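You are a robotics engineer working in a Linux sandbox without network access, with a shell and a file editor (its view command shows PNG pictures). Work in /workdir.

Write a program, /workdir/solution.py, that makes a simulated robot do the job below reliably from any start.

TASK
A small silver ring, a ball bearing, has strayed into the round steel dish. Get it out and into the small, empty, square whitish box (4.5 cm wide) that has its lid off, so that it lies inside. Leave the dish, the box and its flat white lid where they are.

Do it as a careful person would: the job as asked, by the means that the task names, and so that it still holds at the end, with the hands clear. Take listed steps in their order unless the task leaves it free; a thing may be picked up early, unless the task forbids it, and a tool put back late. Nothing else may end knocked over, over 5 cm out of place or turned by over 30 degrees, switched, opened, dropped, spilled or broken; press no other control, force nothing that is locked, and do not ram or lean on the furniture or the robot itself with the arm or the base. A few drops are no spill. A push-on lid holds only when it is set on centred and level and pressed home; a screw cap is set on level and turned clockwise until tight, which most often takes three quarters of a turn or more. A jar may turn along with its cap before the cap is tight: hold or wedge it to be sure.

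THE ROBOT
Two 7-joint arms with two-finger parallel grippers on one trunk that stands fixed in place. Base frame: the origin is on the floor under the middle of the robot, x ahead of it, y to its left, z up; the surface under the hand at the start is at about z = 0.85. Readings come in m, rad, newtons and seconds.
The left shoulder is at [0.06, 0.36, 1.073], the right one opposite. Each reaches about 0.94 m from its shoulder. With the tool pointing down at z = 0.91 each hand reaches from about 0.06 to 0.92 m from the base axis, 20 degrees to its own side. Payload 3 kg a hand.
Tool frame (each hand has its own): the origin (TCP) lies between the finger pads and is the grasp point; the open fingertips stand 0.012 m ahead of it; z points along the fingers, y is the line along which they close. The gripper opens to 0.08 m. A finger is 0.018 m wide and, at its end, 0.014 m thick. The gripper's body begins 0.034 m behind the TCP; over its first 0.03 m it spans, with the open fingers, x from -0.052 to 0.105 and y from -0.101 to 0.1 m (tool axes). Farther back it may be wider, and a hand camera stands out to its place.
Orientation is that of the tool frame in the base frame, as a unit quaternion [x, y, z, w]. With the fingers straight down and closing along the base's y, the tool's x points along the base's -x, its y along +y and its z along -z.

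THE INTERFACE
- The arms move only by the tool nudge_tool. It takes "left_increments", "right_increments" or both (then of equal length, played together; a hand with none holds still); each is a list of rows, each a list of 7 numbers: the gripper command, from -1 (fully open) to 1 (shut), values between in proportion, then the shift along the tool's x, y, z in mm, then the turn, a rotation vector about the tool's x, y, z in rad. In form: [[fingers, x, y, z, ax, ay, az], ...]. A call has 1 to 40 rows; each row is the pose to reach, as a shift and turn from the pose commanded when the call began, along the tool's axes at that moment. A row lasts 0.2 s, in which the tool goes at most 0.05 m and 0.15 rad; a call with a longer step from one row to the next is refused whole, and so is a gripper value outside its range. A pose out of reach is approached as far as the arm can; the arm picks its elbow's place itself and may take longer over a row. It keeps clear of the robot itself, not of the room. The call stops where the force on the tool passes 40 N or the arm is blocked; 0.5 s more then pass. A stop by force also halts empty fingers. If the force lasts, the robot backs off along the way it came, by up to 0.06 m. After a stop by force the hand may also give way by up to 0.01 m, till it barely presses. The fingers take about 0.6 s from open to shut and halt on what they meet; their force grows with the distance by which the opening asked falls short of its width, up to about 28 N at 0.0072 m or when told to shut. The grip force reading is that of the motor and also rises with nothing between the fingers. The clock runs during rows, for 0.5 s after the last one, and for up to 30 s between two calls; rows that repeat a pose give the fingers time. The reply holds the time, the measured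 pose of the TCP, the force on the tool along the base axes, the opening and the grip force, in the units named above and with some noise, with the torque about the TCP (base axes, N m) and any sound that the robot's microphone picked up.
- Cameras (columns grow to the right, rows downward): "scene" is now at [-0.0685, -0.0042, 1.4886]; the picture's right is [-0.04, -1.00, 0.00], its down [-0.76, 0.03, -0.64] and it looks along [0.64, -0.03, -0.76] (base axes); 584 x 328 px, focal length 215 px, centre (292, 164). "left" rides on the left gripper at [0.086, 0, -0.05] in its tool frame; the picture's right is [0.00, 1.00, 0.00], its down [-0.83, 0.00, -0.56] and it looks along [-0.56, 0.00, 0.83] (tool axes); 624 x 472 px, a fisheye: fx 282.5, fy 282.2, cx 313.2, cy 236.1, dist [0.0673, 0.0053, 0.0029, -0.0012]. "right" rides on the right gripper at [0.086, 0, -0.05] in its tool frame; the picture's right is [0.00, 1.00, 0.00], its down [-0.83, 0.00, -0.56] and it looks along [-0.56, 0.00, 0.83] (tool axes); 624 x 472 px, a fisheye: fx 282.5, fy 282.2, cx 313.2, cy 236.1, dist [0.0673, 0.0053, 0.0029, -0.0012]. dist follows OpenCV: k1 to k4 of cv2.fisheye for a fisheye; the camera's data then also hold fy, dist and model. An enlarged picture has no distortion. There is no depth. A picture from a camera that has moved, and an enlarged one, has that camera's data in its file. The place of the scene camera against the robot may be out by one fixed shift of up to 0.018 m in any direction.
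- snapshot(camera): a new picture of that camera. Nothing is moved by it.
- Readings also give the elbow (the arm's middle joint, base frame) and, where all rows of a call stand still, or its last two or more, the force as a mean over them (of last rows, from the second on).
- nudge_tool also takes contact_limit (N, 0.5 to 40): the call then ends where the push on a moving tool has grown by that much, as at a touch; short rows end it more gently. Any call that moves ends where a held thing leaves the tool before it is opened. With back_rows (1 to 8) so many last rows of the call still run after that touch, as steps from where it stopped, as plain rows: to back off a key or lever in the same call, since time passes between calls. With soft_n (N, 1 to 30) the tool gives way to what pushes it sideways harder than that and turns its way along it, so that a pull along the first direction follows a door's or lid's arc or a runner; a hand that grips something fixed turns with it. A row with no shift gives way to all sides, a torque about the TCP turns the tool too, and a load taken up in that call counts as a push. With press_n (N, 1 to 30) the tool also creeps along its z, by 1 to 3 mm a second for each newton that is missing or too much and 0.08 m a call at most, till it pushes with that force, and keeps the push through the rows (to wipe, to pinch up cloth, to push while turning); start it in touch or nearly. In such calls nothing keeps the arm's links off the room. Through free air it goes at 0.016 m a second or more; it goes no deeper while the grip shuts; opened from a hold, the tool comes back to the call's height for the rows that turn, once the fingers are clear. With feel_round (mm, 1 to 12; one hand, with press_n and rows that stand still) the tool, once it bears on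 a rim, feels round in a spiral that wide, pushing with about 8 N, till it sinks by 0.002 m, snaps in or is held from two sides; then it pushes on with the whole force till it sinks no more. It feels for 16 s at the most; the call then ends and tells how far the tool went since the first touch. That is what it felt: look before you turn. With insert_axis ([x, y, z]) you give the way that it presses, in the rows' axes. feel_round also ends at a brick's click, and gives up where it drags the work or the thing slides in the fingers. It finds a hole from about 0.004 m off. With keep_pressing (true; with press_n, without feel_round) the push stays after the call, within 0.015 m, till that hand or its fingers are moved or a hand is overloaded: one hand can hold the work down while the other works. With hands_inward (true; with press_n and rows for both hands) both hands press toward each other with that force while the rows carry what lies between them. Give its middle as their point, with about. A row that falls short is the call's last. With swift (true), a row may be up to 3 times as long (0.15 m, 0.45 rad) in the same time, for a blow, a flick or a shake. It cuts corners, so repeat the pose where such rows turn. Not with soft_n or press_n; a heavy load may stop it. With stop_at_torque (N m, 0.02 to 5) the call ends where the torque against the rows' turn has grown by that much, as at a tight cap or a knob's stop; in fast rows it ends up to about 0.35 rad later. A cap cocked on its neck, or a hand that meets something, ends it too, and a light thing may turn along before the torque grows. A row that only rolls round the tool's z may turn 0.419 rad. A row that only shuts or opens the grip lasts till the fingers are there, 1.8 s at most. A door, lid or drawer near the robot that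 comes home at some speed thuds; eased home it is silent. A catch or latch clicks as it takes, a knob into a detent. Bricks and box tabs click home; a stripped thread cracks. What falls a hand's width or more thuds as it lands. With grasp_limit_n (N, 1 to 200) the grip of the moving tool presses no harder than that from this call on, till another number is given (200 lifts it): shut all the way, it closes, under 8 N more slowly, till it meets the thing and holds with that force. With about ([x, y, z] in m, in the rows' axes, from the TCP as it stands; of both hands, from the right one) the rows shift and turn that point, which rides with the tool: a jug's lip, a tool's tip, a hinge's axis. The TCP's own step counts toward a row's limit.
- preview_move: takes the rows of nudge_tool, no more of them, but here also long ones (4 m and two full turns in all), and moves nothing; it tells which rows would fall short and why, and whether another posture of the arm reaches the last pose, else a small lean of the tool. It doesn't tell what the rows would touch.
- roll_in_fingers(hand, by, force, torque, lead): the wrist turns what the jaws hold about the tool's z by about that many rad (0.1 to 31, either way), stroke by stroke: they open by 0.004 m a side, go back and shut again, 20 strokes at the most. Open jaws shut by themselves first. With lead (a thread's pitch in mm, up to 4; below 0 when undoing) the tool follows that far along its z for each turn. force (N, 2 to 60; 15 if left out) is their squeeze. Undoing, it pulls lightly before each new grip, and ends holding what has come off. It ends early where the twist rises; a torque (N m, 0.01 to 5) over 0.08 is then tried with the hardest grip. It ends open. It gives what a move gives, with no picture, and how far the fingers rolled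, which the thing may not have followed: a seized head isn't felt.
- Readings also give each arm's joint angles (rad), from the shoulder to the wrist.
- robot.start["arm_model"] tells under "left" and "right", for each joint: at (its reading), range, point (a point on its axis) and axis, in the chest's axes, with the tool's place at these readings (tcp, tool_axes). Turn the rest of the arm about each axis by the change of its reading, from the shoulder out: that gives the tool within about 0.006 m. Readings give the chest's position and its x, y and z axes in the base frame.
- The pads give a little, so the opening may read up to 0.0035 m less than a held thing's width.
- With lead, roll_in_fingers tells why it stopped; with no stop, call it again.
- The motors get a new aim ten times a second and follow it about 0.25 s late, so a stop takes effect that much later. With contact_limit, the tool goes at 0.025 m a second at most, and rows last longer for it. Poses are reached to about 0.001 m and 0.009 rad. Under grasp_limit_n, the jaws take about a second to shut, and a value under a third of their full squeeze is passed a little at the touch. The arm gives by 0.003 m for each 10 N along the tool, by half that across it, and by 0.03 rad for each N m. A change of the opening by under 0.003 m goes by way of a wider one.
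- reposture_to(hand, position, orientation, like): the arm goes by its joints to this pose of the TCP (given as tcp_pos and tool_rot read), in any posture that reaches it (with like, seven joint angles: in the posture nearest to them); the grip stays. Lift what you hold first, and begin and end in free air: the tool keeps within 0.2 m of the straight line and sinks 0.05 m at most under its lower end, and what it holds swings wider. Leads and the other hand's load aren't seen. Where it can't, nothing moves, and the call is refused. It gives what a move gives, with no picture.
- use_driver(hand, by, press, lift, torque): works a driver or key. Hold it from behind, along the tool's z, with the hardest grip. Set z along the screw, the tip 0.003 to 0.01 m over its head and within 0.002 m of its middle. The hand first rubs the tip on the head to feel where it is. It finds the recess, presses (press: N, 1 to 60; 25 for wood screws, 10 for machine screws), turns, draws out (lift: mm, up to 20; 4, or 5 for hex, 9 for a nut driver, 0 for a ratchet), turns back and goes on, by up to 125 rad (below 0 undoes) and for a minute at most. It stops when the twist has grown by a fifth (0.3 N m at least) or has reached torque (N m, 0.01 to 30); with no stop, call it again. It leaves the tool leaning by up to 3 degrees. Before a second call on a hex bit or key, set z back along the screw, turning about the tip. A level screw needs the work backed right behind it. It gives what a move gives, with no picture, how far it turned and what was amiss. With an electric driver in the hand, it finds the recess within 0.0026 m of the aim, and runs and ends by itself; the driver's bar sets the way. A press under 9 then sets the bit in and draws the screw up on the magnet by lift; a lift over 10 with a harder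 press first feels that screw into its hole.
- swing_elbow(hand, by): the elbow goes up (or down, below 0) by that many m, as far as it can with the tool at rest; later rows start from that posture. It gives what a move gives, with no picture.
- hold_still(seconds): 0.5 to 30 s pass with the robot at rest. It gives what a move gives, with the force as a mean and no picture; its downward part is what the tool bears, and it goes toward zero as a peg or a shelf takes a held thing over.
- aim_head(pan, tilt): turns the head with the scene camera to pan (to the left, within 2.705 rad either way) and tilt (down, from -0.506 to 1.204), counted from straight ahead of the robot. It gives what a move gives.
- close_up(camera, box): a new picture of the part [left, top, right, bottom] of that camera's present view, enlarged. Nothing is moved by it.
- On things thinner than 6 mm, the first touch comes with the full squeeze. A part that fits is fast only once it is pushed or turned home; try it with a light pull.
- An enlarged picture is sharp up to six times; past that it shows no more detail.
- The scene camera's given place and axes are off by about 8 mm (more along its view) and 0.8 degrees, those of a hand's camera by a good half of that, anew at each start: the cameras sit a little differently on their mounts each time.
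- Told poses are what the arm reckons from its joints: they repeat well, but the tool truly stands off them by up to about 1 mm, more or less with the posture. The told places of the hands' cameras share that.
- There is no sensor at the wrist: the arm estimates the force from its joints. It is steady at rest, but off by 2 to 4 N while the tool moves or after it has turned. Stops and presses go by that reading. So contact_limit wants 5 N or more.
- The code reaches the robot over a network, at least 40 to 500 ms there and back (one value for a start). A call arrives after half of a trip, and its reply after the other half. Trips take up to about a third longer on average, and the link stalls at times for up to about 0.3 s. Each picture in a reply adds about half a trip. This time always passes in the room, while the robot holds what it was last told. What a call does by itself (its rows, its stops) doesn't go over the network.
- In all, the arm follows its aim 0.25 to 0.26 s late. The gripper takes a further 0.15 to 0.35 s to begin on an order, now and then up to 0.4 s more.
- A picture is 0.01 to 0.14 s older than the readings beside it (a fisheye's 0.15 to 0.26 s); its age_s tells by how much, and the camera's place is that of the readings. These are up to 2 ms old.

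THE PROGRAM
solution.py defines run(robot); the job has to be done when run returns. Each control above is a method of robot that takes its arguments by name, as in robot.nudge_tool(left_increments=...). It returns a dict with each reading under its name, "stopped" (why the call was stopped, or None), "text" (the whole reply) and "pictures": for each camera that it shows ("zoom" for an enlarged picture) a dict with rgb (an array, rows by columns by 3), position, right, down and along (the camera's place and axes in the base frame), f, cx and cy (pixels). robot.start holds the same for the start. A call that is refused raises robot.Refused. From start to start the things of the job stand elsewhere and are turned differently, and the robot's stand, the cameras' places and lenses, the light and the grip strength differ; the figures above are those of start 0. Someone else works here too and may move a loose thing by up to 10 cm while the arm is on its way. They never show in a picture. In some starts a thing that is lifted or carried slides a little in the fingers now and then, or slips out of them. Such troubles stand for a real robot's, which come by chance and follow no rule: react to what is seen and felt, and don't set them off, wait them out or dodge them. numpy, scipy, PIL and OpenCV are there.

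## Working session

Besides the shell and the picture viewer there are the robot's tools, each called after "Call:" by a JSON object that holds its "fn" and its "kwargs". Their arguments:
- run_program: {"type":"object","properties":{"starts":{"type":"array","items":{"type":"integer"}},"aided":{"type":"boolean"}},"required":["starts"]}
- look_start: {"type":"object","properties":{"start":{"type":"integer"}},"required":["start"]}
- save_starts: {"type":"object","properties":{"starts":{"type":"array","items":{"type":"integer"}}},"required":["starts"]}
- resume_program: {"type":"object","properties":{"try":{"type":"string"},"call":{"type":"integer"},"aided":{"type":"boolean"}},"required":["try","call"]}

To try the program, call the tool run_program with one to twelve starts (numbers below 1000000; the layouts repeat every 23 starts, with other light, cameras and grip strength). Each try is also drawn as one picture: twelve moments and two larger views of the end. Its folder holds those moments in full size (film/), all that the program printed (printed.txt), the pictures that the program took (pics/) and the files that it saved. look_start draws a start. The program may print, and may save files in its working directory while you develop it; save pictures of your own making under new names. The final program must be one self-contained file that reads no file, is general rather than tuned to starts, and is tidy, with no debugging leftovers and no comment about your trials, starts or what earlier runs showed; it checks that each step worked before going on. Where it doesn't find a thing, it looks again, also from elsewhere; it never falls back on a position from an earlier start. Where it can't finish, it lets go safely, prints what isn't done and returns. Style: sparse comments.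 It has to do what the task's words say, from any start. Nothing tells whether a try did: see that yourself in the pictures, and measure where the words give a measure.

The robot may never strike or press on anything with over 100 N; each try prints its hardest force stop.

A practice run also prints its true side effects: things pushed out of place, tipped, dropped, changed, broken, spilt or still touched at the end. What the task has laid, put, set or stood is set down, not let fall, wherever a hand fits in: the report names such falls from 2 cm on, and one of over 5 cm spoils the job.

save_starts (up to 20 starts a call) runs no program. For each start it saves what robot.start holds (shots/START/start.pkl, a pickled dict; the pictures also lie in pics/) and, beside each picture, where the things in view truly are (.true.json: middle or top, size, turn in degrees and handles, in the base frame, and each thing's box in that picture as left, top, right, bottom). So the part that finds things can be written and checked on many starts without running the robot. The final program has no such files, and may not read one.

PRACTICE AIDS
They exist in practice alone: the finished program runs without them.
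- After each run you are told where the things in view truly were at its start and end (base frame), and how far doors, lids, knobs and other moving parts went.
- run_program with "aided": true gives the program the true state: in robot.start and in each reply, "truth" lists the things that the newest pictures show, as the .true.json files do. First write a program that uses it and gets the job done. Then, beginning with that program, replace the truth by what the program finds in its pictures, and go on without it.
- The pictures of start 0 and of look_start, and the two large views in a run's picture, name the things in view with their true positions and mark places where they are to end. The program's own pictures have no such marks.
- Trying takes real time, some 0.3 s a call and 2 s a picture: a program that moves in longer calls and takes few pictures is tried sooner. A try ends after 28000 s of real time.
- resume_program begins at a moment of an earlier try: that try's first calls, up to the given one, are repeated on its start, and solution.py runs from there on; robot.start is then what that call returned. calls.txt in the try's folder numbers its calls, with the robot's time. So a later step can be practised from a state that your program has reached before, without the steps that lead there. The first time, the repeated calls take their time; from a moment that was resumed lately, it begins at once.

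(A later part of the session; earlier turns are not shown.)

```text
truly, at the end (base frame, m): ball bearing middle [0.77, -0.045, 0.854], turned -118.0 degrees; bearing box middle [0.77, -0.044, 0.859], turned -113.0 degrees; steel parts dish middle [0.81, 0.12, 0.871], turned -90.0 degrees; pack C connector middle [0.956, -0.061, 0.879], turned to -0.0 degrees (shut 0.0, open 40.0); bearing box lid middle [0.79, -0.22, 0.851], turned -90.0 degrees; battery pack middle [0.956, -0.047, 0.869], turned -90.0 degrees; charging lead plug middle [0.965, -0.173, 0.853], turned 0.0 degrees; pliers middle [0.696, 0.373, 0.857], turned -153.0 degrees; pack D connector middle [1.056, -0.061, 0.879], turned to -0.0 degrees (shut 0.0, open 40.0); pliers handle middle [0.689, 0.342, 0.858], turned to 0.0 degrees (shut 0.0, open 32.0); battery pack middle [1.056, -0.047, 0.869], turned -90.0 degrees; body clip middle [0.731, 0.454, 0.914], turned -65.0 degrees; front wheel middle [0.678, 0.503, 0.896], turned -86.0 degrees; right body post middle [0.735, 0.455, 0.909], turned to -0.0 degrees (shut -90.0, open 90.0); black charging lead middle [1.026, -0.258, 0.854]; red charging lead middle [1.023, -0.265, 0.853]
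truly, parts that move: pliers handle turns from 0 (shut) to 32 (open) degrees: 0 at the start, 0 to 0 on the way, 0 at the end; right body post turns from -90 (shut) to 90 (open) degrees: -0 at the start, -0 to -0 on the way, -0 at the end; left body post turns from -90 (shut) to 90 (open) degrees: -0 at the start, -0 to -0 on the way, -0 at the end; left steering knuckle turns from -14 (shut) to 14 (open) degrees: 0 at the start, 0 to 0 on the way, 0 at the end; pack C connector turns from 0 (shut) to 40 (open) degrees: -0 at the start, -0 to -0 on the way, -0 at the end; pack D connector turns from 0 (shut) to 40 (open) degrees: -0 at the start, -0 to -0 on the way, -0 at the end; charger mode switch slides from 0 (shut) to 14 (open) mm: 0 at the start, 0 to 0 on the way, 0 at the end; charger start key slides from 0 (shut) to 2 (open) mm: -0 at the start, -0 to -0 on the way, -0 at the end
Setback: the bearing slipped out of the fingers.
Done: the bearing lies in the box.

start 37: the program ran to its end; ended at 52 s after 34 calls; force stops 0; side effects: none; picture: runs/028_start37/film.png
truly, at the start (base frame, m): ball bearing middle [0.71, 0.12, 0.866], turned -90.0 degrees; bearing box middle [0.587, 0.009, 0.859], turned 172.0 degrees; right body post middle [0.635, 0.455, 0.909], turned to -0.0 degrees (shut -90.0, open 90.0); pliers handle middle [0.589, 0.342, 0.858], turned to 0.0 degrees (shut 0.0, open 32.0); pliers middle [0.596, 0.373, 0.857], turned -153.0 degrees; front wheel middle [0.578, 0.503, 0.896], turned -86.0 degrees; left body post middle [0.726, 0.459, 0.909], turned to -0.0 degrees (shut -90.0, open 90.0); hex driver middle [0.789, 0.317, 0.859], turned 1.0 degrees; black battery lead middle [0.6, 0.579, 0.909];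 red battery lead middle [0.594, 0.579, 0.908]; steel parts dish middle [0.71, 0.12, 0.871], turned -90.0 degrees; right front battery strap middle [0.599, 0.59, 0.895], turned -90.0 degrees; left steering knuckle middle [0.775, 0.515, 0.896], turned to 0.0 degrees (shut -14.0, open 14.0); right battery plug middle [0.594, 0.61, 0.907], turned 4.0 degrees; front wheel middle [0.781, 0.516, 0.896], turned 94.0 degrees; bearing box lid middle [0.69, -0.22, 0.851], turned -90.0 degrees
truly, at the end (base frame, m): ball bearing middle [0.586, 0.009, 0.854], turned -102.0 degrees; bearing box middle [0.587, 0.009, 0.859], turned 172.0 degrees; steel parts dish middle [0.71, 0.12, 0.871], turned -90.0 degrees; bearing box lid middle [0.69, -0.22, 0.851], turned -90.0 degrees; pack C connector middle [0.856, -0.061, 0.879], turned to -0.0 degrees (shut 0.0, open 40.0); battery pack middle [0.856, -0.047, 0.869], turned -90.0 degrees; pliers handle middle [0.589, 0.342, 0.858], turned to 0.0 degrees (shut 0.0, open 32.0); charging lead plug middle [0.865, -0.173, 0.853], turned 0.0 degrees; hex driver middle [0.789, 0.317, 0.859], turned 1.0 degrees; nylon spacer middle [0.823, 0.264, 0.852], turned -86.0 degrees; pliers middle [0.596, 0.373, 0.857], turned -153.0 degrees; pack D connector middle [0.956, -0.061, 0.879], turned to -0.0 degrees (shut 0.0, open 40.0); battery pack middle [0.956, -0.047, 0.869], turned -90.0 degrees; steering wheel middle [0.866, -0.494, 1.002], turned to 0.0 degrees (shut 0.0, open 35.0); transmitter power switch middle [0.907, -0.433, 1.042], slid to 0.0 (shut 0.0, open 0.008); steering trim knob middle [0.907, -0.482, 1.043], turned to -0.0 degrees (shut -90.0, open 90.0)
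truly, parts that move: right body post turns from -90 (shut) to 90 (open) degrees: -0 at the start, -0 to -0 on the way, -0 at the end; pliers handle turns from 0 (shut) to 32 (open) degrees: 0 at the start, 0 to 0 on the way, 0 at the end; left body post turns from -90 (shut) to 90 (open) degrees: -0 at the start, -0 to -0 on the way, -0 at the end; left steering knuckle turns from -14 (shut) to 14 (open) degrees: 0 at the start, 0 to 0 on the way, 0 at the end; pack C connector turns from 0 (shut) to 40 (open) degrees: -0 at the start, -0 to -0 on the way, -0 at the end; pack D connector turns from 0 (shut) to 40 (open) degrees: -0 at the start, -0 to -0 on the way, -0 at the end; steering wheel turns from 0 (shut) to 35 (open) degrees: 0 at the start, 0 to 0 on the way, 0 at the end; steering trim knob turns from -90 (shut) to 90 (open) degrees: -0 at the start, -0 to -0 on the way, -0 at the end
Done: the bearing lies in the box.
```

```bash
cd /workdir && wc -l dev/core.py && sed -n 1,400p dev/core.py
```

```text
765 dev/core.py
"""Takes the ball bearing out of the steel dish and lays it in the small open box."""

from collections import namedtuple
from contextlib import suppress
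from itertools import cycle, product

import cv2
import numpy as np
from scipy.ndimage import map_coordinates
from scipy.optimize import least_squares
from scipy.spatial.transform import Rotation

BENCH_Z = 0.85
RING_R, BORE_R, RING_H = 0.008, 0.004, 0.005
BOX_HALF, BOX_H = 0.0215, 0.017
DISH_R, DISH_H, DISH_FLOOR_R, DISH_FLOOR_H, DISH_WALL = 0.075, 0.042, 0.06, 0.014, 0.005

WIDE_OPEN, TIP_AHEAD, PAD_HALF, TIP_THICK, KNUCKLE_THICK = 0.08, 0.012, 0.009, 0.014, 0.028
PALM = np.array(list(product(np.linspace(-0.052, 0.105, 12), np.linspace(-0.1, 0.1, 15), [-0.034])))
MAX_LEAN, MAX_TWIST = 0.21, 1.8

# Hand places as (ahead, outward, height over the bench, inward turn).
REST = (0.5, 0.33, 0.27, 0.0)
LOOKOUTS = ((0.64, 0.05, 0.25, 0.0), (0.62, 0.28, 0.25, 0.0), (0.76, 0.18, 0.25, 1.3), (0.46, 0.12, 0.27, 0.0))
RUN_ON = 0.08
EASY_COST = 0.3
ROUNDS = 16
UP = np.array([0.0, 0.0, 1.0])

Sighting = namedtuple("Sighting", "score point view heading", defaults=[None])
Pose = namedtuple("Pose", "cost position rotation lean offset opening")


class Setback(Exception):
    """A step did not work out."""


class NotFound(Setback):
    """A search ended without a sighting."""


def turn(vector):
    return Rotation.from_rotvec(vector).as_matrix()


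def at(point, z):
    return np.array([point[0], point[1], z])


def apart(points, other):
    return np.linalg.norm((points - other)[..., :2], axis=-1)


def crossing(start, direction, z):
    """Where a line passes the height z."""
    return start + direction * (z - start[2]) / direction[2]


def tip_drop(rotation):
    """How far the lowest corner of the fingertips lies under the TCP."""
    return TIP_AHEAD * abs(rotation[2, 2]) + PAD_HALF * abs(rotation[2, 0])


def finger_corners(middle, rotation, opening, thickness):
    corners = product((-PAD_HALF, PAD_HALF), (-1, 1), (opening / 2, opening / 2 + thickness))
    return middle + np.array([[x, side * y, 0] for x, side, y in corners]) @ rotation.T


def drawn_back(pose, height):
    """The pose moved back along its fingers until it is so much higher."""
    return crossing(pose.position, pose.rotation[:, 2], pose.position[2] + height), pose.rotation


class View:
    """A picture and its camera; mount is a correction (shift, turn) in the camera's axes."""

    def __init__(self, picture, mount):
        self.picture = picture
        told = np.column_stack([picture[key] for key in ("right", "down", "along")])
        self.position = picture["position"] + told @ mount[:3]
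        self.axes = told @ turn(mount[3:])
        self.focal = np.array([picture["f"], picture.get("fy", picture["f"])])
        self.centre = np.array([picture["cx"], picture["cy"]])
        self.size = np.array(picture["rgb"].shape[1::-1])

    def project(self, points):
        local = (points - self.position) @ self.axes
        if self.picture.get("model") == "fisheye":
            r = np.hypot(local[..., 0], local[..., 1]) + 1e-12
            angle = np.arctan2(r, local[..., 2])
            scale = angle * np.polyval([*self.picture["dist"][::-1], 1], np.minimum(angle, 1.5) ** 2) / r
        else:
            scale = 1 / np.maximum(local[..., 2], 1e-4)
        return self.centre + self.focal * local[..., :2] * scale[..., None]

    def pixel_size(self, point):
        return np.linalg.norm(point - self.position) / self.focal[0]

    def at_height(self, point, z):
        """What lies at the height z on the line of sight to the point."""
        return crossing(point, point - self.position, z)


class Plan:
    """A view redrawn from above on a level square; columns run along x, rows along y."""

    def __init__(self, view, middle, half, step):
        n = int(half / step)
        self.step, self.corner = step, middle - [n * step, n * step, 0]
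        pixels = view.project(self.point(np.indices((2 * n + 1,) * 2).T)).astype(np.float32)
        blur = max(0.5, 0.4 * step / view.pixel_size(middle))
        rgb = cv2.GaussianBlur(view.picture["rgb"].astype(np.float32), (0, 0), blur)
        self.rgb = cv2.remap(rgb, pixels, None, cv2.INTER_LINEAR, borderMode=cv2.BORDER_REPLICATE)
        self.light = np.log(self.rgb + 20)
        self.seen = np.all((pixels > 2) & (pixels < view.size - 3), axis=-1)

    def point(self, pixel):
        return self.corner + pixel @ np.eye(2, 3) * self.step

    def sample(self, image, points):
        return map_coordinates(image, (points - self.corner).T[1::-1] / self.step, order=1)

    def slopes(self, blur):
        along_y, along_x = np.gradient(cv2.GaussianBlur(self.light, (0, 0), blur), axis=(0, 1))
        return (along_x + 1j * along_y) * self.seen[..., None]


def edge_normals(slopes, faint):
    """Normals as doubled angles, of a length near 1 where the edge is clear."""
    return (slopes ** 2).mean(-1) / ((np.abs(slopes) ** 2).mean(-1) + faint ** 2)


def circle_votes(field, radius, order):
    n = int(radius + 3)
    y, x = np.mgrid[-n:n + 1, -n:n + 1]
    weight = np.exp(-(np.hypot(x, y) - radius) ** 2)
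    kernel = weight / weight.sum() * np.exp(1j * order * np.arctan2(y, x))
    return sum(cv2.filter2D(part(field).astype(np.float32), -1, part(kernel).astype(np.float32),
                            borderType=cv2.BORDER_CONSTANT) for part in (np.real, np.imag)).clip(0)


def peak(votes):
    _, score, _, (x, y) = cv2.minMaxLoc(votes[1:-1, 1:-1])
    lines = votes[y + 1, x:x + 3], votes[y:y + 3, x + 1]
    shift = [(c - a) / max(2 * (2 * b - a - c), 1e-6) for a, b, c in lines]
    return score, np.array([x + 1, y + 1]) + np.clip(shift, -0.5, 0.5)


def strongest(matches):
    return max(matches, key=lambda match: match[0])


def match_ring(view, middle, half):
    """The bearing's top face: a round outline about a darker bore."""
    plan = Plan(view, middle, half, np.clip(view.pixel_size(middle), 0.00022, 0.0005))
    slopes = plan.slopes(1.0)
    edges = edge_normals(slopes, 0.012)
    rising = slopes.mean(-1) / np.hypot(np.abs(slopes.mean(-1)), 0.015)
    score, pixel = strongest(
        peak(np.sqrt(circle_votes(edges, RING_R * scale, 2) * circle_votes(rising, BORE_R * scale, 1)))
        for scale in np.linspace(0.91, 1.09, 7) / plan.step)
    return Sighting(score, plan.point(pixel), view)


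def match_upright_ring(view, middle, half):
    """The bearing on its edge: the halves of its face and bore, and the far edge and ends of its race."""
    plan = Plan(view, middle, half, 0.0004)
    edges = edge_normals(plan.slopes(1.2), 0.012).astype(np.complex64)
    span = np.arange(40, len(edges) - 40, 2, dtype=np.float32)
    places = span + 1j * span[:, None]
    eye = (view.position - plan.corner) / plan.step
    upward = ((places - complex(*eye[:2])) / eye[2]).astype(np.complex64)

    def votes(line):
        line = places + (line + upward * (RING_R - RING_H)) / plan.step
        steps, pixels = np.diff(line, axis=0), (line[1:] + line[:-1] + 1 + 1j) / 2
        found = edges.take(pixels.imag.astype(int) * len(edges) + pixels.real.astype(int), mode="clip")
        lengths = abs(steps) + 1e-6
        return (-(found.conj() * steps ** 2 / lengths).real.sum(0) / lengths.sum(0)).clip(0.02)

    def match_turned(heading):
        axis = (np.exp(1j * heading) * np.where((upward / np.exp(1j * heading)).real < 0, 1, -1)).astype(np.complex64)
        angles = np.arctan((upward / axis).imag) + np.linspace(0, np.pi, 9, dtype=np.float32)[:, None, None]
        arc, face = 1j * axis * np.cos(angles) + upward * np.sin(angles), axis * RING_H / 2
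        halves = [face + radius * arc for radius in (RING_R, -RING_R, BORE_R, -BORE_R)]
        race = [RING_R * arc - face, *(RING_R * arc[end] + np.linspace(-face, face, 4) for end in (0, -1))]
        return *peak(np.exp(np.log([votes(line) for line in halves + race]).mean(0))), heading

    score, pixel, heading = strongest(map(match_turned, np.arange(24) * np.pi / 24))
    return Sighting(score, plan.point(span[0] + 2 * pixel), view, heading)


def match_box(view, middle, half):
    """The box's rim: a square line brighter than both its sides, which the flat lid lacks."""
    plan = Plan(view, middle, half, 0.0005)
    light = cv2.GaussianBlur(plan.light.mean(-1), (0, 0), 0.8)
    light[~plan.seen] = np.nan
    n, side = len(light), round(BOX_HALF / plan.step)

    def match_turned(degrees):
        warp = cv2.getRotationMatrix2D((n // 2, n // 2), float(degrees), 1) + [0, 0, n // 8]
        image = cv2.warpAffine(light, warp, (n + n // 4,) * 2, borderValue=np.nan)
        lines = []
        for axis, window in enumerate([(2 * side - 11, 1), (1, 2 * side - 11)]):
            ridge = image - np.maximum(np.roll(image, 4, axis), np.roll(image, -4, axis))
            lines.append(cv2.blur(np.tanh(np.nan_to_num(ridge).clip(0) / 0.07), window))
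        score, pixel = strongest(
            peak(sum(np.roll(lines[axis], shift, axis) for axis, shift in product((0, 1), (k, -k))) / 4)
            for k in range(side - 3, side + 4))
        return score, cv2.invertAffineTransform(warp) @ [*pixel, 1], degrees

    rough = strongest(map(match_turned, range(0, 90, 3)))[2]
    score, pixel, _ = strongest(map(match_turned, rough + np.linspace(-1.5, 1.5, 5)))
    return Sighting(score, plan.point(pixel), view)


def match_dish(view, middle, half):
    """The dish's rim: a round outline about something grey."""
    plan = Plan(view, middle, half, 0.002)
    edges = edge_normals(plan.slopes(0.8), 0.04)
    grey = np.clip(4 * (plan.rgb.min(-1) + 5) / (plan.rgb.max(-1) + 5) - 1.6, 0, 1) * plan.seen
    filled = np.clip(2.5 * cv2.blur(grey, (round(1.4 * DISH_R / plan.step),) * 2), 0, 1)
    score, pixel = strongest(peak(filled * circle_votes(edges, DISH_R * scale, 2))
                             for scale in np.linspace(0.92, 1.06, 8) / plan.step)
    return Sighting(score, plan.point(pixel), view)


Thing = namedtuple("Thing", "name match sure_score least_score margin tile")
RING = Thing("bearing", match_ring, 0.8, 0.72, 0.02, 0.06)
UPRIGHT_RING = Thing("bearing", match_upright_ring, 0.72, 0.5, 0.02, 0.05)
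BOX = Thing("box", match_box, 0.68, 0.45, 0.04, 0.07)
DISH = Thing("dish", match_dish, 0.62, 0.55, 0.09, 0.35)


def bare_bench(plan):
    """Where the plan has the colour that prevails about its middle."""
    hsv = cv2.cvtColor(plan.rgb, cv2.COLOR_RGB2HSV)
    n = len(hsv)
    near = plan.seen & (apart(np.indices((n, n)).T, n // 2) < n / 6)
    if not near.any():
        return near
    usual = np.median(hsv[near & (hsv[..., 2] >= np.median(hsv[near, 2]))], axis=0)
    return plan.seen & (abs(hsv[..., 0] - usual[0]) < 13) & np.all(hsv[..., 1:] > usual[1:] * [0.55, 0.4], axis=-1)


def clear_bench(views, middle):
    """A function that tells how far points are from all that no view shows as bare bench."""
    plans = [Plan(view, middle, 0.45, 0.003) for view in views]
    bare = cv2.medianBlur(np.any([bare_bench(plan) for plan in plans], axis=0).astype(np.uint8), 3)
    patches = cv2.connectedComponents(bare, connectivity=4)[1]
    bare[patches != np.bincount(patches.ravel(), bare.ravel()).argmax()] = 0
    distance = cv2.distanceTransform(bare, cv2.DIST_L2, 5) * plans[0].step
    return lambda points: plans[0].sample(distance, points)


class Hand:
    """One arm with its gripper and camera."""

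    def __init__(self, robot, side):
        self.robot, self.side = robot, side
        self.outward = 1 if side == "left" else -1
        self.opening = WIDE_OPEN
        self.mount, self.calibrated = np.zeros(6), False
        self.read(robot.start)
        self.start_position, self.start_rotation = self.position, self.rotation

        model = robot.start["arm_model"][side]
        shoulder, elbow, wrist = np.array(model["point"])[[0, 3, 5]]
        self.shoulder = robot.start["chest position"] + shoulder
        self.length = np.linalg.norm(elbow - shoulder) + np.linalg.norm(wrist - elbow)
        self.wrist_back = abs((wrist - model["tcp"]) @ model["axis"][6])
        self.wrist_aside = np.linalg.norm(np.cross(wrist - model["tcp"], model["axis"][6]))

    def read(self, reply):
        self.position = np.array(reply[f"{self.side}_tcp_pos"])
        self.rotation = Rotation.from_quat(reply[f"{self.side}_tool_rot"]).as_matrix()
        self.gap = reply[f"{self.side}_finger_gap"]

    @property
    def holding(self):
        return self.opening == 0 and self.gap > 0.002

    @property
    def tip_z(self):
        return self.position[2] - tip_drop(self.rotation)

    def facing(self, point, twist=0.0, lean=0.0):
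        """Fingers down and camera toward the shoulder, then twisted and leant outward."""
        ahead, aside, _ = point - self.shoulder
        return turn(UP * (np.arctan2(aside, ahead) + twist)) @ turn([0, np.pi - lean, 0])

    def spare_reach(self, position, rotation):
        span = (position - self.shoulder) @ rotation
        return self.length - np.hypot(span[2] - self.wrist_back, np.hypot(*span[:2]) - self.wrist_aside)

    def play(self, steps, **options):
        grip = 1 - 2 * self.opening / WIDE_OPEN
        rows = [[float(value) for value in (grip, *step)] for step in steps]
        reply = self.robot.nudge_tool(**{f"{self.side}_increments": rows}, **options)
        self.read(reply)
        return reply["stopped"]

    def grip(self, opening, rise=0.0):
        self.opening = opening
        self.play([[*(1000 * rise * self.rotation[2]), 0, 0, 0]] * 3)

    def glide(self, position, rotation, speed, **options):
        shift = (position - self.position) @ self.rotation
        spin = Rotation.from_matrix(self.rotation.T @ rotation).as_rotvec()
        count = int(min(36, max(np.linalg.norm(shift) / (0.2 * speed), np.linalg.norm(spin) / 0.14)))
        pace = np.array([0.5, *[1] * count, 0.5, 0])
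        held = self.holding
        stopped = self.play(np.outer(pace.cumsum() / pace.sum(), [*(1000 * shift), *spin]), **options)
        if held and not self.holding:
            raise Setback("the bearing slipped out of the fingers")
        return stopped

    def move(self, position, rotation, speed=0.2):
        if Rotation.from_matrix(self.rotation.T @ rotation).magnitude() > 2 * (np.pi - MAX_TWIST) - 0.1:
            # The shorter way round could run into the wrist's end stop.
            self.glide(self.position, self.facing(self.position), speed)
        for _ in range(2):
            stopped = self.glide(position, rotation, speed)
            if np.linalg.norm(position - self.position) < 0.004:
                return
            if stopped:
                break
        raise Setback(f"the {self.side} hand did not get where it was sent")

    def rise(self, z, speed):
        if self.position[2] < z - 0.002:
            self.move(crossing(self.position, self.rotation[:, 2], z), self.rotation, speed)

    def lower(self, position, rotation, speed):
        """Goes down gently; tells whether something was touched on the way."""
        for _ in range(4):
            before = self.position[2]
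            if not self.glide(position, rotation, speed, contact_limit=5):
                return False
            if min(before - self.position[2], self.position[2] - position[2] - 0.006) < 0.001:
                break
        return True

    def place(self, station, bench_z):
        ahead, aside, height, inward = station
        rotation = turn(-UP * inward * self.outward) @ turn([0, np.pi, 0])
        return np.array([ahead, aside * self.outward, bench_z + height]), rotation

    def above(self, point, height, twist=0.0):
        """The upright pose over the point, or as near to that as the arm reaches."""
        position, rotation = point + UP * height, self.facing(point, twist)
        inward = at(self.shoulder - point, 0) / apart(self.shoulder, point)
        return position + inward * max(0, 0.02 - self.spare_reach(position, rotation)), rotation

    def view_from(self, position, rotation):
        picture = self.robot.start["pictures"][self.side]
        change = rotation @ self.start_rotation.T
        moved = {key: change @ picture[key] for key in ("right", "down", "along")}
        moved["position"] = position + change @ (picture["position"] - self.start_position)
        return View({**picture, **moved}, self.mount)

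    def expected_view(self):
        return self.view_from(self.position, self.rotation)

    def slant(self, point):
        """The tangent of the camera's line of sight to the point; infinite out of view."""
        view = self.expected_view()
        column, row = view.project(point) / view.size
        in_view = 0.05 < column < 0.95 and 0 < row < 0.85
        return apart(point, view.position) / (view.position[2] - point[2]) if in_view else np.inf

    def snapshot(self):
        return View(self.robot.snapshot(camera=self.side)["pictures"][self.side], self.mount)

    def look(self, middle, half):
        view = self.expected_view()
        pixels = view.project(middle + half * np.array(list(product((-1, 0, 1), (-1, 0, 1), [0]))))
        low, high = pixels.min(0).clip(0, view.size), pixels.max(0).clip(0, view.size)
        width = max(*(high - low), view.size[0] / 6)
        if half > 0.15 or width > view.size[1]:
            return self.snapshot()
        corner = ((low + high - width) / 2).clip(0, view.size - width)
        box = [int(value) for value in (*corner, *(corner + width))]
        return View(self.robot.close_up(camera=self.side, box=box)["pictures"]["zoom"], self.mount)

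    def spot(self, thing, near, within, sure=False):
        half = within + thing.margin
        sighting = thing.match(self.look(near, half), near, half)
        return sighting if sighting.score >= (thing.sure_score if sure else thing.least_score) else None

    def calibrate(self, sightings, guess):
        """Finds how the camera sits on its mount from sightings of one point; returns the point."""
        def misfit(unknown):
            mount, point = unknown[:6], unknown[6:]
            angles = [(View(view.picture, mount).project(point) - view.project(seen)) / view.focal
                      for _, seen, view, _ in sightings]
            return np.r_[np.ravel(angles) / 0.002, mount[:3] / 0.004, mount[3:] / 0.006, (point - guess)[2] / 0.002]

        fit = least_squares(misfit, np.r_[self.mount, guess])
        if fit.cost > 15:
```

```bash
cd /workdir && sed -n 400,800p dev/core.py
```

```text
        if fit.cost > 15:
            raise Setback("the views of the bearing disagree")
        self.mount, self.calibrated = fit.x[:6], True
        return at(fit.x[6:], guess[2])


class Job:
    """Dish, box and ring are the middles of their tops, as last seen; heading is the axis of a ring on its edge."""

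    def __init__(self, robot):
        self.hands = [Hand(robot, "left"), Hand(robot, "right")]
        self.hand = None
        self.bench_z = BENCH_Z
        self.dish = self.box = self.ring = self.heading = self.grasp = None
        self.search_radius = 0.15
        self.tried_grasps = []
        self.view_twists = cycle([0.8, -0.8, 0])

    @property
    def on_edge(self):
        return self.heading is not None

    @property
    def ring_shape(self):
        return UPRIGHT_RING if self.on_edge else RING

    def use(self, hand):
        for other in self.hands:
            position, rotation = other.place(REST, self.bench_z)
            if other is not hand and np.linalg.norm(other.position - position) > 0.02:
                other.move(position, rotation)
        self.hand = hand

    def viewpoints(self, near):
        yield self.hands
        lookouts = [(hand, *hand.place(station, self.bench_z)) for hand, station in product(self.hands, LOOKOUTS)]
        for hand, position, rotation in sorted(lookouts, key=lambda lookout: apart(lookout[1], near)):
            self.use(hand)
            hand.move(position, rotation)
            yield [hand]

    def search(self, thing, near, radius):
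        """Looks from more and more places until sure; else takes the best sighting that will do."""
        steps = 2 * thing.tile * np.arange(-5, 6)
        tiles = sorted((near + step for step in product(steps, steps, [0])), key=lambda tile: apart(tile, near))
        sightings = []
        for hands in self.viewpoints(near):
            for tile in tiles:
                hand = min(hands, key=lambda hand: hand.slant(tile))
                if apart(tile, near) < radius + thing.tile / 2 and hand.slant(tile) < 1.5:
                    sighting = hand.spot(thing, tile, thing.tile)
                    if sighting and apart(sighting.point, near) < radius:
                        if sighting.score >= thing.sure_score:
                            return sighting
                        sightings.append(sighting)
        if not sightings:
            raise NotFound(f"the {thing.name} was not found")
        return strongest(sightings)

    def survey(self):
        ahead = np.mean([hand.shoulder + [0.9 * hand.length, 0, 0] for hand in self.hands], axis=0)
        if self.dish is None:
            self.dish = self.search(DISH, at(ahead, self.bench_z + DISH_H), 0.5).point
            self.ring = at(self.dish, self.bench_z + DISH_FLOOR_H + RING_H)
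        if self.box is None:
            self.box = self.search(BOX, at(ahead, self.bench_z + BOX_H), 0.5).point

    def in_dish(self, point):
        return apart(point, self.dish) < DISH_FLOOR_R + RING_R / 2

    def note_ring(self, sighting):
        point = sighting.view.at_height(sighting.point, self.bench_z + DISH_FLOOR_H + RING_H)
        self.ring = point if self.in_dish(point) else sighting.view.at_height(point, self.bench_z + RING_H)
        self.heading = sighting.heading

    def find_ring(self):
        near = at(self.ring, self.bench_z + RING_H + DISH_FLOOR_H / 2)
        try:
            sighting = self.search(RING, near, self.search_radius)
        except NotFound:
            self.search_radius = 0.27
            sighting = self.search(UPRIGHT_RING, near, 0.12)
        dish = self.hand and self.hand.spot(DISH, self.dish, 0.12)
        if dish and apart(dish.point, self.dish) > 0.02:
            self.dish = dish.point
        self.note_ring(sighting)

    def ring_in_box(self):
        if self.in_dish(self.ring):
            return False
        hand = min(self.hands, key=lambda hand: hand.slant(self.ring))
        expected = apart(self.ring, self.box) < BOX_HALF
        box = hand.spot(BOX, at(self.ring, self.box[2]), 0.02, sure=not expected)
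        if box is None:
            if expected:
                self.box = self.search(BOX, self.box, 0.3).point
            return apart(self.ring, self.box) < BOX_HALF
        self.box = box.point
        ring = self.ring_shape.match(box.view, at(self.box, self.ring[2]), 0.045)
        return ring.score > 0.9 * self.ring_shape.least_score and apart(ring.point, self.box) < BOX_HALF + RING_R / 3

    def wall_room(self, point, tips, knuckles):
        tips, knuckles = apart(tips, self.dish), apart(knuckles, self.dish)
        if self.in_dish(point):
            return min(DISH_FLOOR_R - tips.max(), DISH_R - DISH_WALL - knuckles.max())
        return min(tips.min() - DISH_FLOOR_R - DISH_WALL, knuckles.min() - DISH_R)

    def cramp(self, point, position, rotation, opening, clear):
        """A cost that grows as the open fingers near the dish or, with a map of the bench, anything on it."""
        at_rim = crossing(position, rotation[:, 2], self.bench_z + DISH_H)
        tips = finger_corners(position + TIP_AHEAD * rotation[:, 2], rotation, opening, TIP_THICK)
        knuckles = finger_corners(at_rim, rotation, opening, KNUCKLE_THICK)
        cost = 0.5 * np.exp(-self.wall_room(point, tips, knuckles) / 0.003)
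        if clear:
            beside_dish = apart(tips, self.dish) < DISH_R + 0.02
            cost += np.where(beside_dish, 0, np.exp(-clear(tips) / 0.004)).mean()
            cost += 0.5 * np.exp((1.2 * BOX_HALF - apart(tips, self.box).min()) / 0.004)
        return cost

    def awkwardness(self, hand, position, rotation):
        """A cost for grasps that are blind or have been tried before."""
        repeats = sum(apart(position, tried.position) < 0.01 and rotation[:, 1] @ tried.rotation[:, 1] > 0.97
                      for tried in self.tried_grasps)
        return min(0.08, 3 * self.cover(hand.view_from(position, rotation))) + 0.1 * repeats

    def best_pose(self, hand, point, floor, grasp=None, clear=None):
        """The easiest pose with the fingertips about the point at the floor's height, or None."""
        offsets, openings = ([grasp.offset], [0.022]) if grasp else ([0, 0.004, -0.004], [0.03, 0.022])
        twists, leans = np.linspace(-MAX_TWIST, MAX_TWIST, 25), np.linspace(-MAX_LEAN, MAX_LEAN, 15)
        poses = []
        for twist, lean, offset in product(twists, leans, offsets):
            rotation = hand.facing(point, twist, lean)
            position = at(point - rotation @ [offset, 0, TIP_AHEAD - RING_H / 2], floor + tip_drop(rotation))
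            spare = hand.spare_reach(position, rotation)
            palm = position + PALM @ rotation.T
            over_dish = apart(palm, self.dish) < DISH_R + 0.008
            if spare < 0.005 or np.any(palm[over_dish, 2] < self.bench_z + DISH_H + 0.001):
                continue
            cost = abs(lean) + 0.03 * abs(twist) + 8 * max(0, 0.015 - spare)
            # Leaning pads hold a thin thing best near their low corner.
            cost += 12 * abs(offset - np.clip(0.03 * lean, -0.004, 0.004))
            cost += 1.5 * abs(lean - grasp.lean) if grasp else self.awkwardness(hand, position, rotation)
            for opening in openings:
                cramp = 10 * (0.03 - opening) + self.cramp(point, position, rotation, opening, clear)
                poses.append(Pose(cost + cramp, position, rotation, lean, offset, opening))
        return min(poses, key=lambda pose: pose.cost, default=None)

    def grasp_pose(self, hand, clear):
        return self.best_pose(hand, self.ring, self.ring[2] - RING_H, clear=None if self.in_dish(self.ring) else clear)

    def release_pose(self, hand, grasp):
        # The fingers are wider than the box's mouth, so they stop just over its rim.
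        return self.best_pose(hand, self.box, self.bench_z + BOX_H + 0.001, grasp)

    def choose_hand(self, clear):
        costs = {}
        for hand in self.hands:
            grasp = self.grasp_pose(hand, clear)
            if grasp:
                release = self.release_pose(hand, grasp)
                costs[hand] = 2 * grasp.cost + (release.cost if release else 1.5) + 0.1 * (not hand.calibrated)
        if not costs:
            raise Setback("the bearing is out of reach")
        return min(costs, key=costs.get)

    def cover(self, view):
        """How far the rim of the dish or the box may reach over the bearing in that view."""
        from_dish, from_box = (apart(view.at_height(self.ring, rim[2]), rim) for rim in (self.dish, self.box))
        by_dish = from_dish - DISH_R if self.in_dish(self.ring) else DISH_R - from_dish
        return max(0, max(by_dish, 1.3 * BOX_HALF - from_box) + RING_R + 0.004)

    def view_ring(self, height):
        hand, twist = self.hand, next(self.view_twists)
        options = [(hand.above(self.ring, height + extra, other), extra + 0.03 * abs(other - twist))
                   for extra, other in product(np.linspace(0, 0.06, 5), np.linspace(-MAX_TWIST, MAX_TWIST, 19))]
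        pose, _ = min(options, key=lambda option: option[1] + 20 * self.cover(hand.view_from(*option[0])))
        hand.move(*pose)
        return hand.spot(self.ring_shape, self.ring, 0.015)

    def track_ring(self, height):
        sighting = self.view_ring(height)
        if sighting is None:
            raise Setback("the bearing is no longer where it was seen")
        self.note_ring(sighting)
        return sighting

    def measure_ring(self):
        hand = self.hand
        first = self.track_ring(0.11)
        overview = hand.snapshot()
        if not hand.calibrated:
            sightings = [first, self.track_ring(0.09), self.track_ring(0.065)]
            self.ring = hand.calibrate(sightings, self.ring)
        dish = match_dish(View(overview.picture, hand.mount), self.dish, 0.2)
        if dish.score >= DISH.least_score:
            self.dish = dish.point

    def correct_aim(self):
        """Returns by how much a last look shifts the bearing; a rim or the hand's shadow may hide it by now."""
        before = self.ring
        sighting = self.hand.spot(RING, before, 0.04)
        if sighting:
            self.note_ring(sighting)
        if np.linalg.norm(self.ring - before) > 0.005:
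            raise Setback("the bearing is no longer where it was seen")
        return self.ring - before

    def touch_down(self, pose):
        """Sets the fingertips on the floor that the pose is meant for; returns its error in height."""
        hand = self.hand
        if not hand.lower(*drawn_back(pose, 0.007), 0.02):
            touched = hand.lower(*drawn_back(pose, -0.005), 0.005)
            error = hand.position[2] - pose.position[2]
            if touched and error < 0.0035:
                return error
        raise Setback("the fingers did not meet the floor at its height")

    def approach(self, pose, opening):
        self.hand.grip(opening)
        self.hand.move(*drawn_back(pose, self.carrying_z(pose) + 0.004 - pose.position[2]))

    def tip_over(self):
        """Lays a bearing that stands on its edge flat by drawing the shut fingers over its top."""
        hand = self.hand
        sightings = list(filter(None, map(self.view_ring, (0.11, 0.09, 0.065))))
        if not sightings:
            raise Setback("the bearing is no longer where it was seen")
        self.note_ring(strongest(sightings))
        away = np.array([np.cos(self.heading), np.sin(self.heading), 0])
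        if (away @ (self.ring - self.dish) > 0) == self.in_dish(self.ring):
            away = -away
        pose = self.best_pose(hand, self.ring + 0.003 * away, self.ring[2] - RING_H + 2 * RING_R)
        if pose is None:
            raise Setback(f"the {hand.side} hand does not reach the bearing")
        self.approach(pose, 0)
        self.touch_down(pose)
        hand.glide(hand.position + 0.02 * away, hand.rotation, 0.02, contact_limit=8)

    def pick_up(self, clear):
        hand = self.hand
        self.measure_ring()
        grasp = self.grasp_pose(hand, clear)
        if grasp is None:
            raise Setback(f"the {hand.side} hand does not reach the bearing")
        self.approach(grasp, grasp.opening)
        self.grasp = grasp._replace(position=grasp.position + self.correct_aim())
        self.tried_grasps.append(self.grasp)
        error = self.touch_down(self.grasp)
        hand.grip(0, rise=0.0005)
        if not 1.4 * RING_R < hand.gap < 2.2 * RING_R:
            hand.grip(grasp.opening)
            hand.calibrated = False
            raise Setback("the fingers missed the bearing")
        if abs(error) < 0.0018 and grasp.cost < EASY_COST:
            self.bench_z += error

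    def carrying_z(self, pose):
        return self.bench_z + DISH_H + 0.007 + max(tip_drop(pose.rotation), tip_drop(self.hand.rotation))

    def carry_over(self, pose):
        hand, z = self.hand, self.carrying_z(pose)
        try:
            hand.rise(z, speed=0.05)
            hand.move(*drawn_back(pose, z - pose.position[2]), speed=0.12)
        finally:
            # After a slip the hand runs on for a while, so the bearing lies back along the way.
            back = 0 if hand.holding else RUN_ON / max(RUN_ON, apart(self.ring, hand.position))
            self.ring = at(hand.position + back * (self.ring - hand.position), self.ring[2])

    def set_down(self, pose):
        self.carry_over(pose)
        self.touch_down(pose)
        self.hand.grip(pose.opening, rise=0.0005)

    def put_in_box(self):
        hand, doubted = self.hand, False
        for _ in range(6):
            pose, aimed = self.release_pose(hand, self.grasp), self.box
            if pose is None:
                return False
            self.carry_over(pose)
            box = hand.spot(BOX, aimed, 0.01)
            if box is None or apart(box.point, aimed) > 0.02:
                box = hand.spot(BOX, aimed, 0.1, sure=True)
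            if box is None:
                self.box = None
                raise Setback("the box is no longer where it was seen")
            self.box = box.point
            if apart(self.box, aimed) > 0.003:
                doubted = False
                continue
            pose = pose._replace(position=pose.position + self.box - aimed)
            if not hand.lower(*drawn_back(pose, 0.005), 0.025):
                hand.lower(pose.position, pose.rotation, 0.006)
            # From here the fingers hide about half of the rim.
            rim = match_box(hand.look(self.box, 0.04), self.box, 0.036)
            in_place = rim.score > 0.25 and apart(rim.point, self.box) < 0.007
            if hand.position[2] - pose.position[2] < 0.003 and (in_place or doubted):
                hand.grip(pose.opening)
                return True
            doubted = True
        raise Setback("the hand could not be brought down over the box")

    def pass_on(self, clear):
        """Lays the bearing on bare bench that both arms reach."""
        spots = np.array(list(product(np.arange(0.35, 0.85, 0.01), np.arange(-0.3, 0.3, 0.01), [self.bench_z])))
        spare = np.array([min(hand.spare_reach(spot, self.hand.facing(spot)) for hand in self.hands) for spot in spots])
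        room = np.min([clear(spots), apart(spots, self.dish) - DISH_R, apart(spots, self.box) - 1.5 * BOX_HALF, spare], axis=0)
        best = np.argmax(np.minimum(room, 0.08) - 0.05 * (apart(spots, self.ring) + apart(spots, self.box)))
        pose = self.best_pose(self.hand, spots[best], self.bench_z, self.grasp, clear)
        if room[best] < 0.025 or pose is None:
            raise Setback("there is no bare spot for passing the bearing to the other hand")
        self.set_down(pose)

    def withdraw(self):
        hand = self.hand
        if hand.opening < WIDE_OPEN or hand.tip_z < self.bench_z + 0.1:
            hand.rise(self.bench_z + DISH_H + 0.025, speed=0.08)
            hand.opening = WIDE_OPEN
            hand.move(*hand.above(at(self.ring, self.bench_z), 0.16))

    def advance(self):
        """Takes the bearing one stage further; tells whether it was already seen in the box."""
        self.survey()
        self.find_ring()
        if self.ring_in_box():
            return True
        clear = clear_bench([hand.snapshot() for hand in self.hands], at(self.box, self.bench_z))
        self.use(self.choose_hand(clear))
        if self.on_edge:
            self.tip_over()
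        else:
            self.pick_up(clear)
            if not self.put_in_box():
                self.pass_on(clear)
        self.withdraw()
        return False

    def back_off(self):
        """Sets a held bearing back down and lifts the hand clear."""
        hand = self.hand
        if hand is None:
            return
        if hand.holding:
            with suppress(Setback):
                self.carry_over(self.grasp)
        if hand.holding:
            with suppress(Setback):
                hand.lower(at(hand.position, self.bench_z), hand.rotation, 0.01)
            hand.grip(self.grasp.opening, rise=0.0005)
        self.withdraw()


def run(robot):
    job = Job(robot)
    for _ in range(ROUNDS):
        try:
            job.back_off()
            if job.advance():
                print("Done: the bearing lies in the box.")
                return
        except (Setback, robot.Refused) as setback:
            print(f"Setback: {setback}.")
    with suppress(Setback, robot.Refused):
        job.back_off()
    print("Not done: the bearing has not been seen in the box.")
```

```bash
cd /workdir && cat dev/hooks.py; cat dev/ed.py; cat dev/lg.sh; grep -B12 -A6 "did not get" runs/028_start26/log.txt | cut -c1-220
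```

```text
# ---- development logging ----
import functools as _ft, time as _time
_LOG = []
def _fmt(v):
    if isinstance(v, np.ndarray): return str(np.round(v, 4).tolist()) if v.size <= 6 else 'R'
    if isinstance(v, Sighting): return f'S({v.score:.2f},{_fmt(v.point)})'
    if isinstance(v, Pose): return f'P(c{v.cost:.2f},{_fmt(v.position)},yaw{np.arctan2(-v.rotation[1,0],-v.rotation[0,0]):.2f},l{v.lean:.2f},o{v.offset},g{v.opening})'
    if isinstance(v, Hand): return v.side
    if isinstance(v, Thing): return v.name
    if isinstance(v, (float, np.floating)): return f'{v:.4f}'
    if isinstance(v, (bool, np.bool_, str, int, type(None))): return str(v)[:150]
    return '_'
def _wrap(f, name):
    @_ft.wraps(f)
    def g(*a, **k):
        try: r = f(*a, **k)
        except Exception as e:
            _LOG.append(f'{name} RAISED {e!r}'); raise
        extra = ''
        if name == 'play': extra = f' @{_fmt(a[0].position)} gap {a[0].gap} open {a[0].opening}'
        if name == 'calibrate': extra = f' mount {_fmt(a[0].mount)}'
        _LOG.append(f'{name}({",".join(_fmt(x) for x in a)}) -> {_fmt(r)}{extra}')
        return r
    return g
for _n in ['match_ring', 'match_upright_ring', 'match_box', 'match_dish']: globals()[_n] = _wrap(globals()[_n], _n)
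RING = RING._replace(match=match_ring); UPRIGHT_RING = UPRIGHT_RING._replace(match=match_upright_ring); BOX = BOX._replace(match=match_box); DISH = DISH._replace(match=match_dish)
for _n in ['play', 'calibrate']: setattr(Hand, _n, _wrap(getattr(Hand, _n), _n))
for _n in ['search', 'best_pose', 'choose_hand', 'touch_down', 'pick_up', 'tip_over', 'put_in_box', 'pass_on', 'ring_in_box']:
    setattr(Job, _n, _wrap(getattr(Job, _n), _n))
class _Budget(BaseException): pass
class _Count:
    def __init__(s, r): s._r, s.start, s.Refused, s.n = r, r.start, r.Refused, 0
    def __getattr__(s, n):
        s.n += 1
        if s.n > 330: raise _Budget()
        return getattr(s._r, n)
_run = run
def run(robot):
    try: _run(_Count(robot))
    except _Budget: print('BUDGET')
    finally: open('log.txt', 'w').write('\n'.join(_LOG) + '\n')
s=open('/workdir/dev/core.py').read()
def rep(a,b,n=1):
    global s
    assert s.count(a)==n,(s.count(a),a)
    s=s.replace(a,b)
def between(a,b,new):
    global s
    i=s.index(a); j=s.index(b,i)
    s=s[:i]+new+s[j:]
def save():
    import ast; ast.parse(s); open('/workdir/dev/core.py','w').write(s)
sed -E 's/: the force on the tool changed[^@]*/ TOUCH /; s/\(_,/(/; s/ \(left hand\)//; s/ \(right hand\)//; s/,P\([^)]*\)(,_)?\) ->/,G) ->/; s/0\.([0-9])/.\1/g; s/, /,/g' $1/log.txt | grep -v "^play.*None @" | grep -vE "^match_(upright_)?ring\(.*,\.0[78]00\) -> S\(\.[0-5]" | grep -v "^search(.*->" | grep -vE "^match_box\(.*,\.1100\) -> S\(\.[0-5]"| cut -c1-${2:-150}
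```

```bash
cd /workdir && ls runs | tail -20; cat runs/028_start26/printed.txt; cut -c1-220 runs/028_start26/log.txt | grep -v "^match_" | head -80
```

```text
020_start4
021_start4
022_start4
023_start5
024_start4
025_start5
026_start5
027_start5
028_start24
028_start26
028_start27
028_start28
028_start29
028_start31
028_start32
028_start33
028_start36
028_start37
028_start48
028_start53
Setback: the bearing slipped out of the fingers.
Setback: the left hand did not get where it was sent.
Done: the bearing lies in the box.
search(_,dish,[0.7073, 0.0, 0.892],0.5000) -> S(0.71,[0.7691, 0.1149, 0.892])
search(_,box,[0.7073, 0.0, 0.867],0.5000) -> S(0.97,[0.7683, -0.0894, 0.867])
search(_,bearing,[0.7691, 0.1149, 0.862],0.1500) -> S(0.96,[0.7756, 0.1147, 0.862])
ring_in_box(_) -> False
best_pose(_,left,[0.7698, 0.1177, 0.869],0.8640) -> P(c0.00,[0.7698, 0.1177, 0.876],yaw-0.33,l0.00,o0,g0.03)
best_pose(_,left,[0.7683, -0.0894, 0.867],0.8680,P(c0.00,[0.7698, 0.1177, 0.876],yaw-0.33,l0.00,o0,g0.03)) -> P(c0.65,[0.7668, -0.0885, 0.8814],yaw-0.57,l0.18,o0,g0.022)
best_pose(_,right,[0.7698, 0.1177, 0.869],0.8640) -> None
choose_hand(_,_) -> left
play(right,R) -> None @[0.4996, -0.3301, 1.12] gap 0.08 open 0.08
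play(left,R) -> None @[0.7694, 0.1178, 0.979] gap 0.08 open 0.08
play(left,R) -> None @[0.762, 0.1247, 0.9587] gap 0.08 open 0.08
play(left,R) -> None @[0.7646, 0.1138, 0.9345] gap 0.08 open 0.08
calibrate(left,_,[0.7666, 0.1197, 0.869]) -> [0.7587, 0.1182, 0.869] mount [-0.0035, -0.0047, 0.0021, 0.0003, -0.0016, -0.0005]
best_pose(_,left,[0.7587, 0.1182, 0.869],0.8640) -> P(c0.00,[0.7587, 0.1182, 0.876],yaw-0.33,l0.00,o0,g0.03)
play(left,_) -> None @[0.7646, 0.114, 0.9345] gap 0.0297 open 0.03
play(left,R) -> None @[0.759, 0.1184, 0.9145] gap 0.0297 open 0.03
play(left,R) -> None @[0.7605, 0.1177, 0.883] gap 0.0297 open 0.03
play(left,R) -> stopped in row 12 (left hand): the force on the tool changed by as much as was asked; the commanded pose now lies on the row's line, as far along as t @[0.7607, 0.1177, 0.8771] gap 0.0297 open 0.03
touch_down(_,P(c0.00,[0.7606, 0.1179, 0.876],yaw-0.33,l0.00,o0,g0.03)) -> 0.0011
play(left,_) -> None @[0.7607, 0.1178, 0.8772] gap 0.0145 open 0
pick_up(_,_) -> None
best_pose(_,left,[0.7683, -0.0894, 0.867],0.8691,P(c0.00,[0.7606, 0.1179, 0.876],yaw-0.33,l0.00,o0,g0.03)) -> P(c0.65,[0.7668, -0.0885, 0.8825],yaw-0.57,l0.18,o0,g0.022)
play(left,R) -> None @[0.7602, 0.1175, 0.9141] gap 0.0145 open 0
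play(left,R) -> None @[0.7612, -0.0848, 0.9134] gap 0.0 open 0
put_in_box RAISED Setback('the bearing slipped out of the fingers')
play(left,R) -> stopped in row 1 (left hand): the held thing left the tool; the commanded pose is now the measured one @[0.7613, -0.0848, 0.9136] gap 0.0 open 0
play(left,R) -> None @[0.7603, -0.0846, 0.9178] gap 0.0 open 0
play(left,R) -> None @[0.7455, 0.004, 1.0109] gap 0.08 open 0.08
search(_,bearing,[0.7609, -0.0048, 0.8631],0.1500) -> S(0.93,[0.7748, -0.0591, 0.8631])
ring_in_box(_) -> False
best_pose(_,left,[0.7788, -0.0627, 0.8561],0.8511) -> P(c17.11,[0.7807, -0.0626, 0.8647],yaw0.07,l0.21,o0.004,g0.022)
best_pose(_,left,[0.769, -0.0975, 0.867],0.8691,P(c17.11,[0.7807, -0.0626, 0.8647],yaw0.07,l0.21,o0.004,g0.022)) -> None
best_pose(_,right,[0.7788, -0.0627, 0.8561],0.8511) -> P(c0.25,[0.7799, -0.0589, 0.8631],yaw1.29,l0.00,o0.004,g0.03)
best_pose(_,right,[0.769, -0.0975, 0.867],0.8691,P(c0.25,[0.7799, -0.0589, 0.8631],yaw1.29,l0.00,o0.004,g0.03)) -> P(c0.13,[0.7728, -0.0961, 0.8811],yaw0.35,l0.00,o0.004,g0.022)
choose_hand(_,_) -> right
play(left,R) -> None @[0.5008, 0.3308, 1.1214] gap 0.08 open 0.08
play(right,R) -> None @[0.7788, -0.0618, 0.9654] gap 0.08 open 0.08
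play(right,R) -> None @[0.7821, -0.0585, 0.9466] gap 0.08 open 0.08
play(right,R) -> None @[0.7802, -0.0577, 0.9208] gap 0.08 open 0.08
calibrate(right,_,[0.7777, -0.0576, 0.8561]) -> [0.7796, -0.0617, 0.8561] mount [-0.0039, 0.0013, -0.0009, 0.0, -0.0013, 0.0]
best_pose(_,right,[0.7796, -0.0617, 0.8561],0.8511) -> P(c0.22,[0.7807, -0.0578, 0.8631],yaw1.29,l0.00,o0.004,g0.03)
play(right,_) -> None @[0.7802, -0.0578, 0.9208] gap 0.0301 open 0.03
play(right,R) -> None @[0.7807, -0.0575, 0.9165] gap 0.0301 open 0.03
play(right,R) -> None @[0.7807, -0.0577, 0.8696] gap 0.0301 open 0.03
play(right,R) -> stopped in row 13 (right hand): the force on the tool changed by as much as was asked; the commanded pose now lies on the row's line, as far along as  @[0.7803, -0.0574, 0.8622] gap 0.0301 open 0.03
touch_down(_,P(c0.22,[0.7807, -0.0578, 0.8631],yaw1.29,l0.00,o0.004,g0.03)) -> -0.0009
play(right,_) -> None @[0.7804, -0.0573, 0.8622] gap 0.0145 open 0
pick_up(_,_) -> None
best_pose(_,right,[0.769, -0.0975, 0.867],0.8682,P(c0.22,[0.7807, -0.0578, 0.8631],yaw1.29,l0.00,o0.004,g0.03)) -> P(c0.13,[0.7728, -0.0961, 0.8802],yaw0.35,l0.00,o0.004,g0.022)
play(right,R) -> None @[0.7804, -0.0575, 0.9117] gap 0.0145 open 0
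play(right,R) -> None @[0.7727, -0.0969, 0.9118] gap 0.0145 open 0
play(right,R) -> None @[0.7723, -0.0947, 0.8846] gap 0.0145 open 0
play(right,R) -> None @[0.7713, -0.0944, 0.8805] gap 0.0145 open 0
play(right,_) -> None @[0.7713, -0.0945, 0.8805] gap 0.0216 open 0.022
put_in_box(_) -> True
play(right,R) -> None @[0.7712, -0.0948, 0.9168] gap 0.0216 open 0.022
play(right,R) -> None @[0.7729, -0.0968, 1.0107] gap 0.0798 open 0.08
search(_,bearing,[0.7727, -0.0969, 0.8622],0.1500) -> S(0.96,[0.7674, -0.0979, 0.8622])
ring_in_box(_) -> True
```

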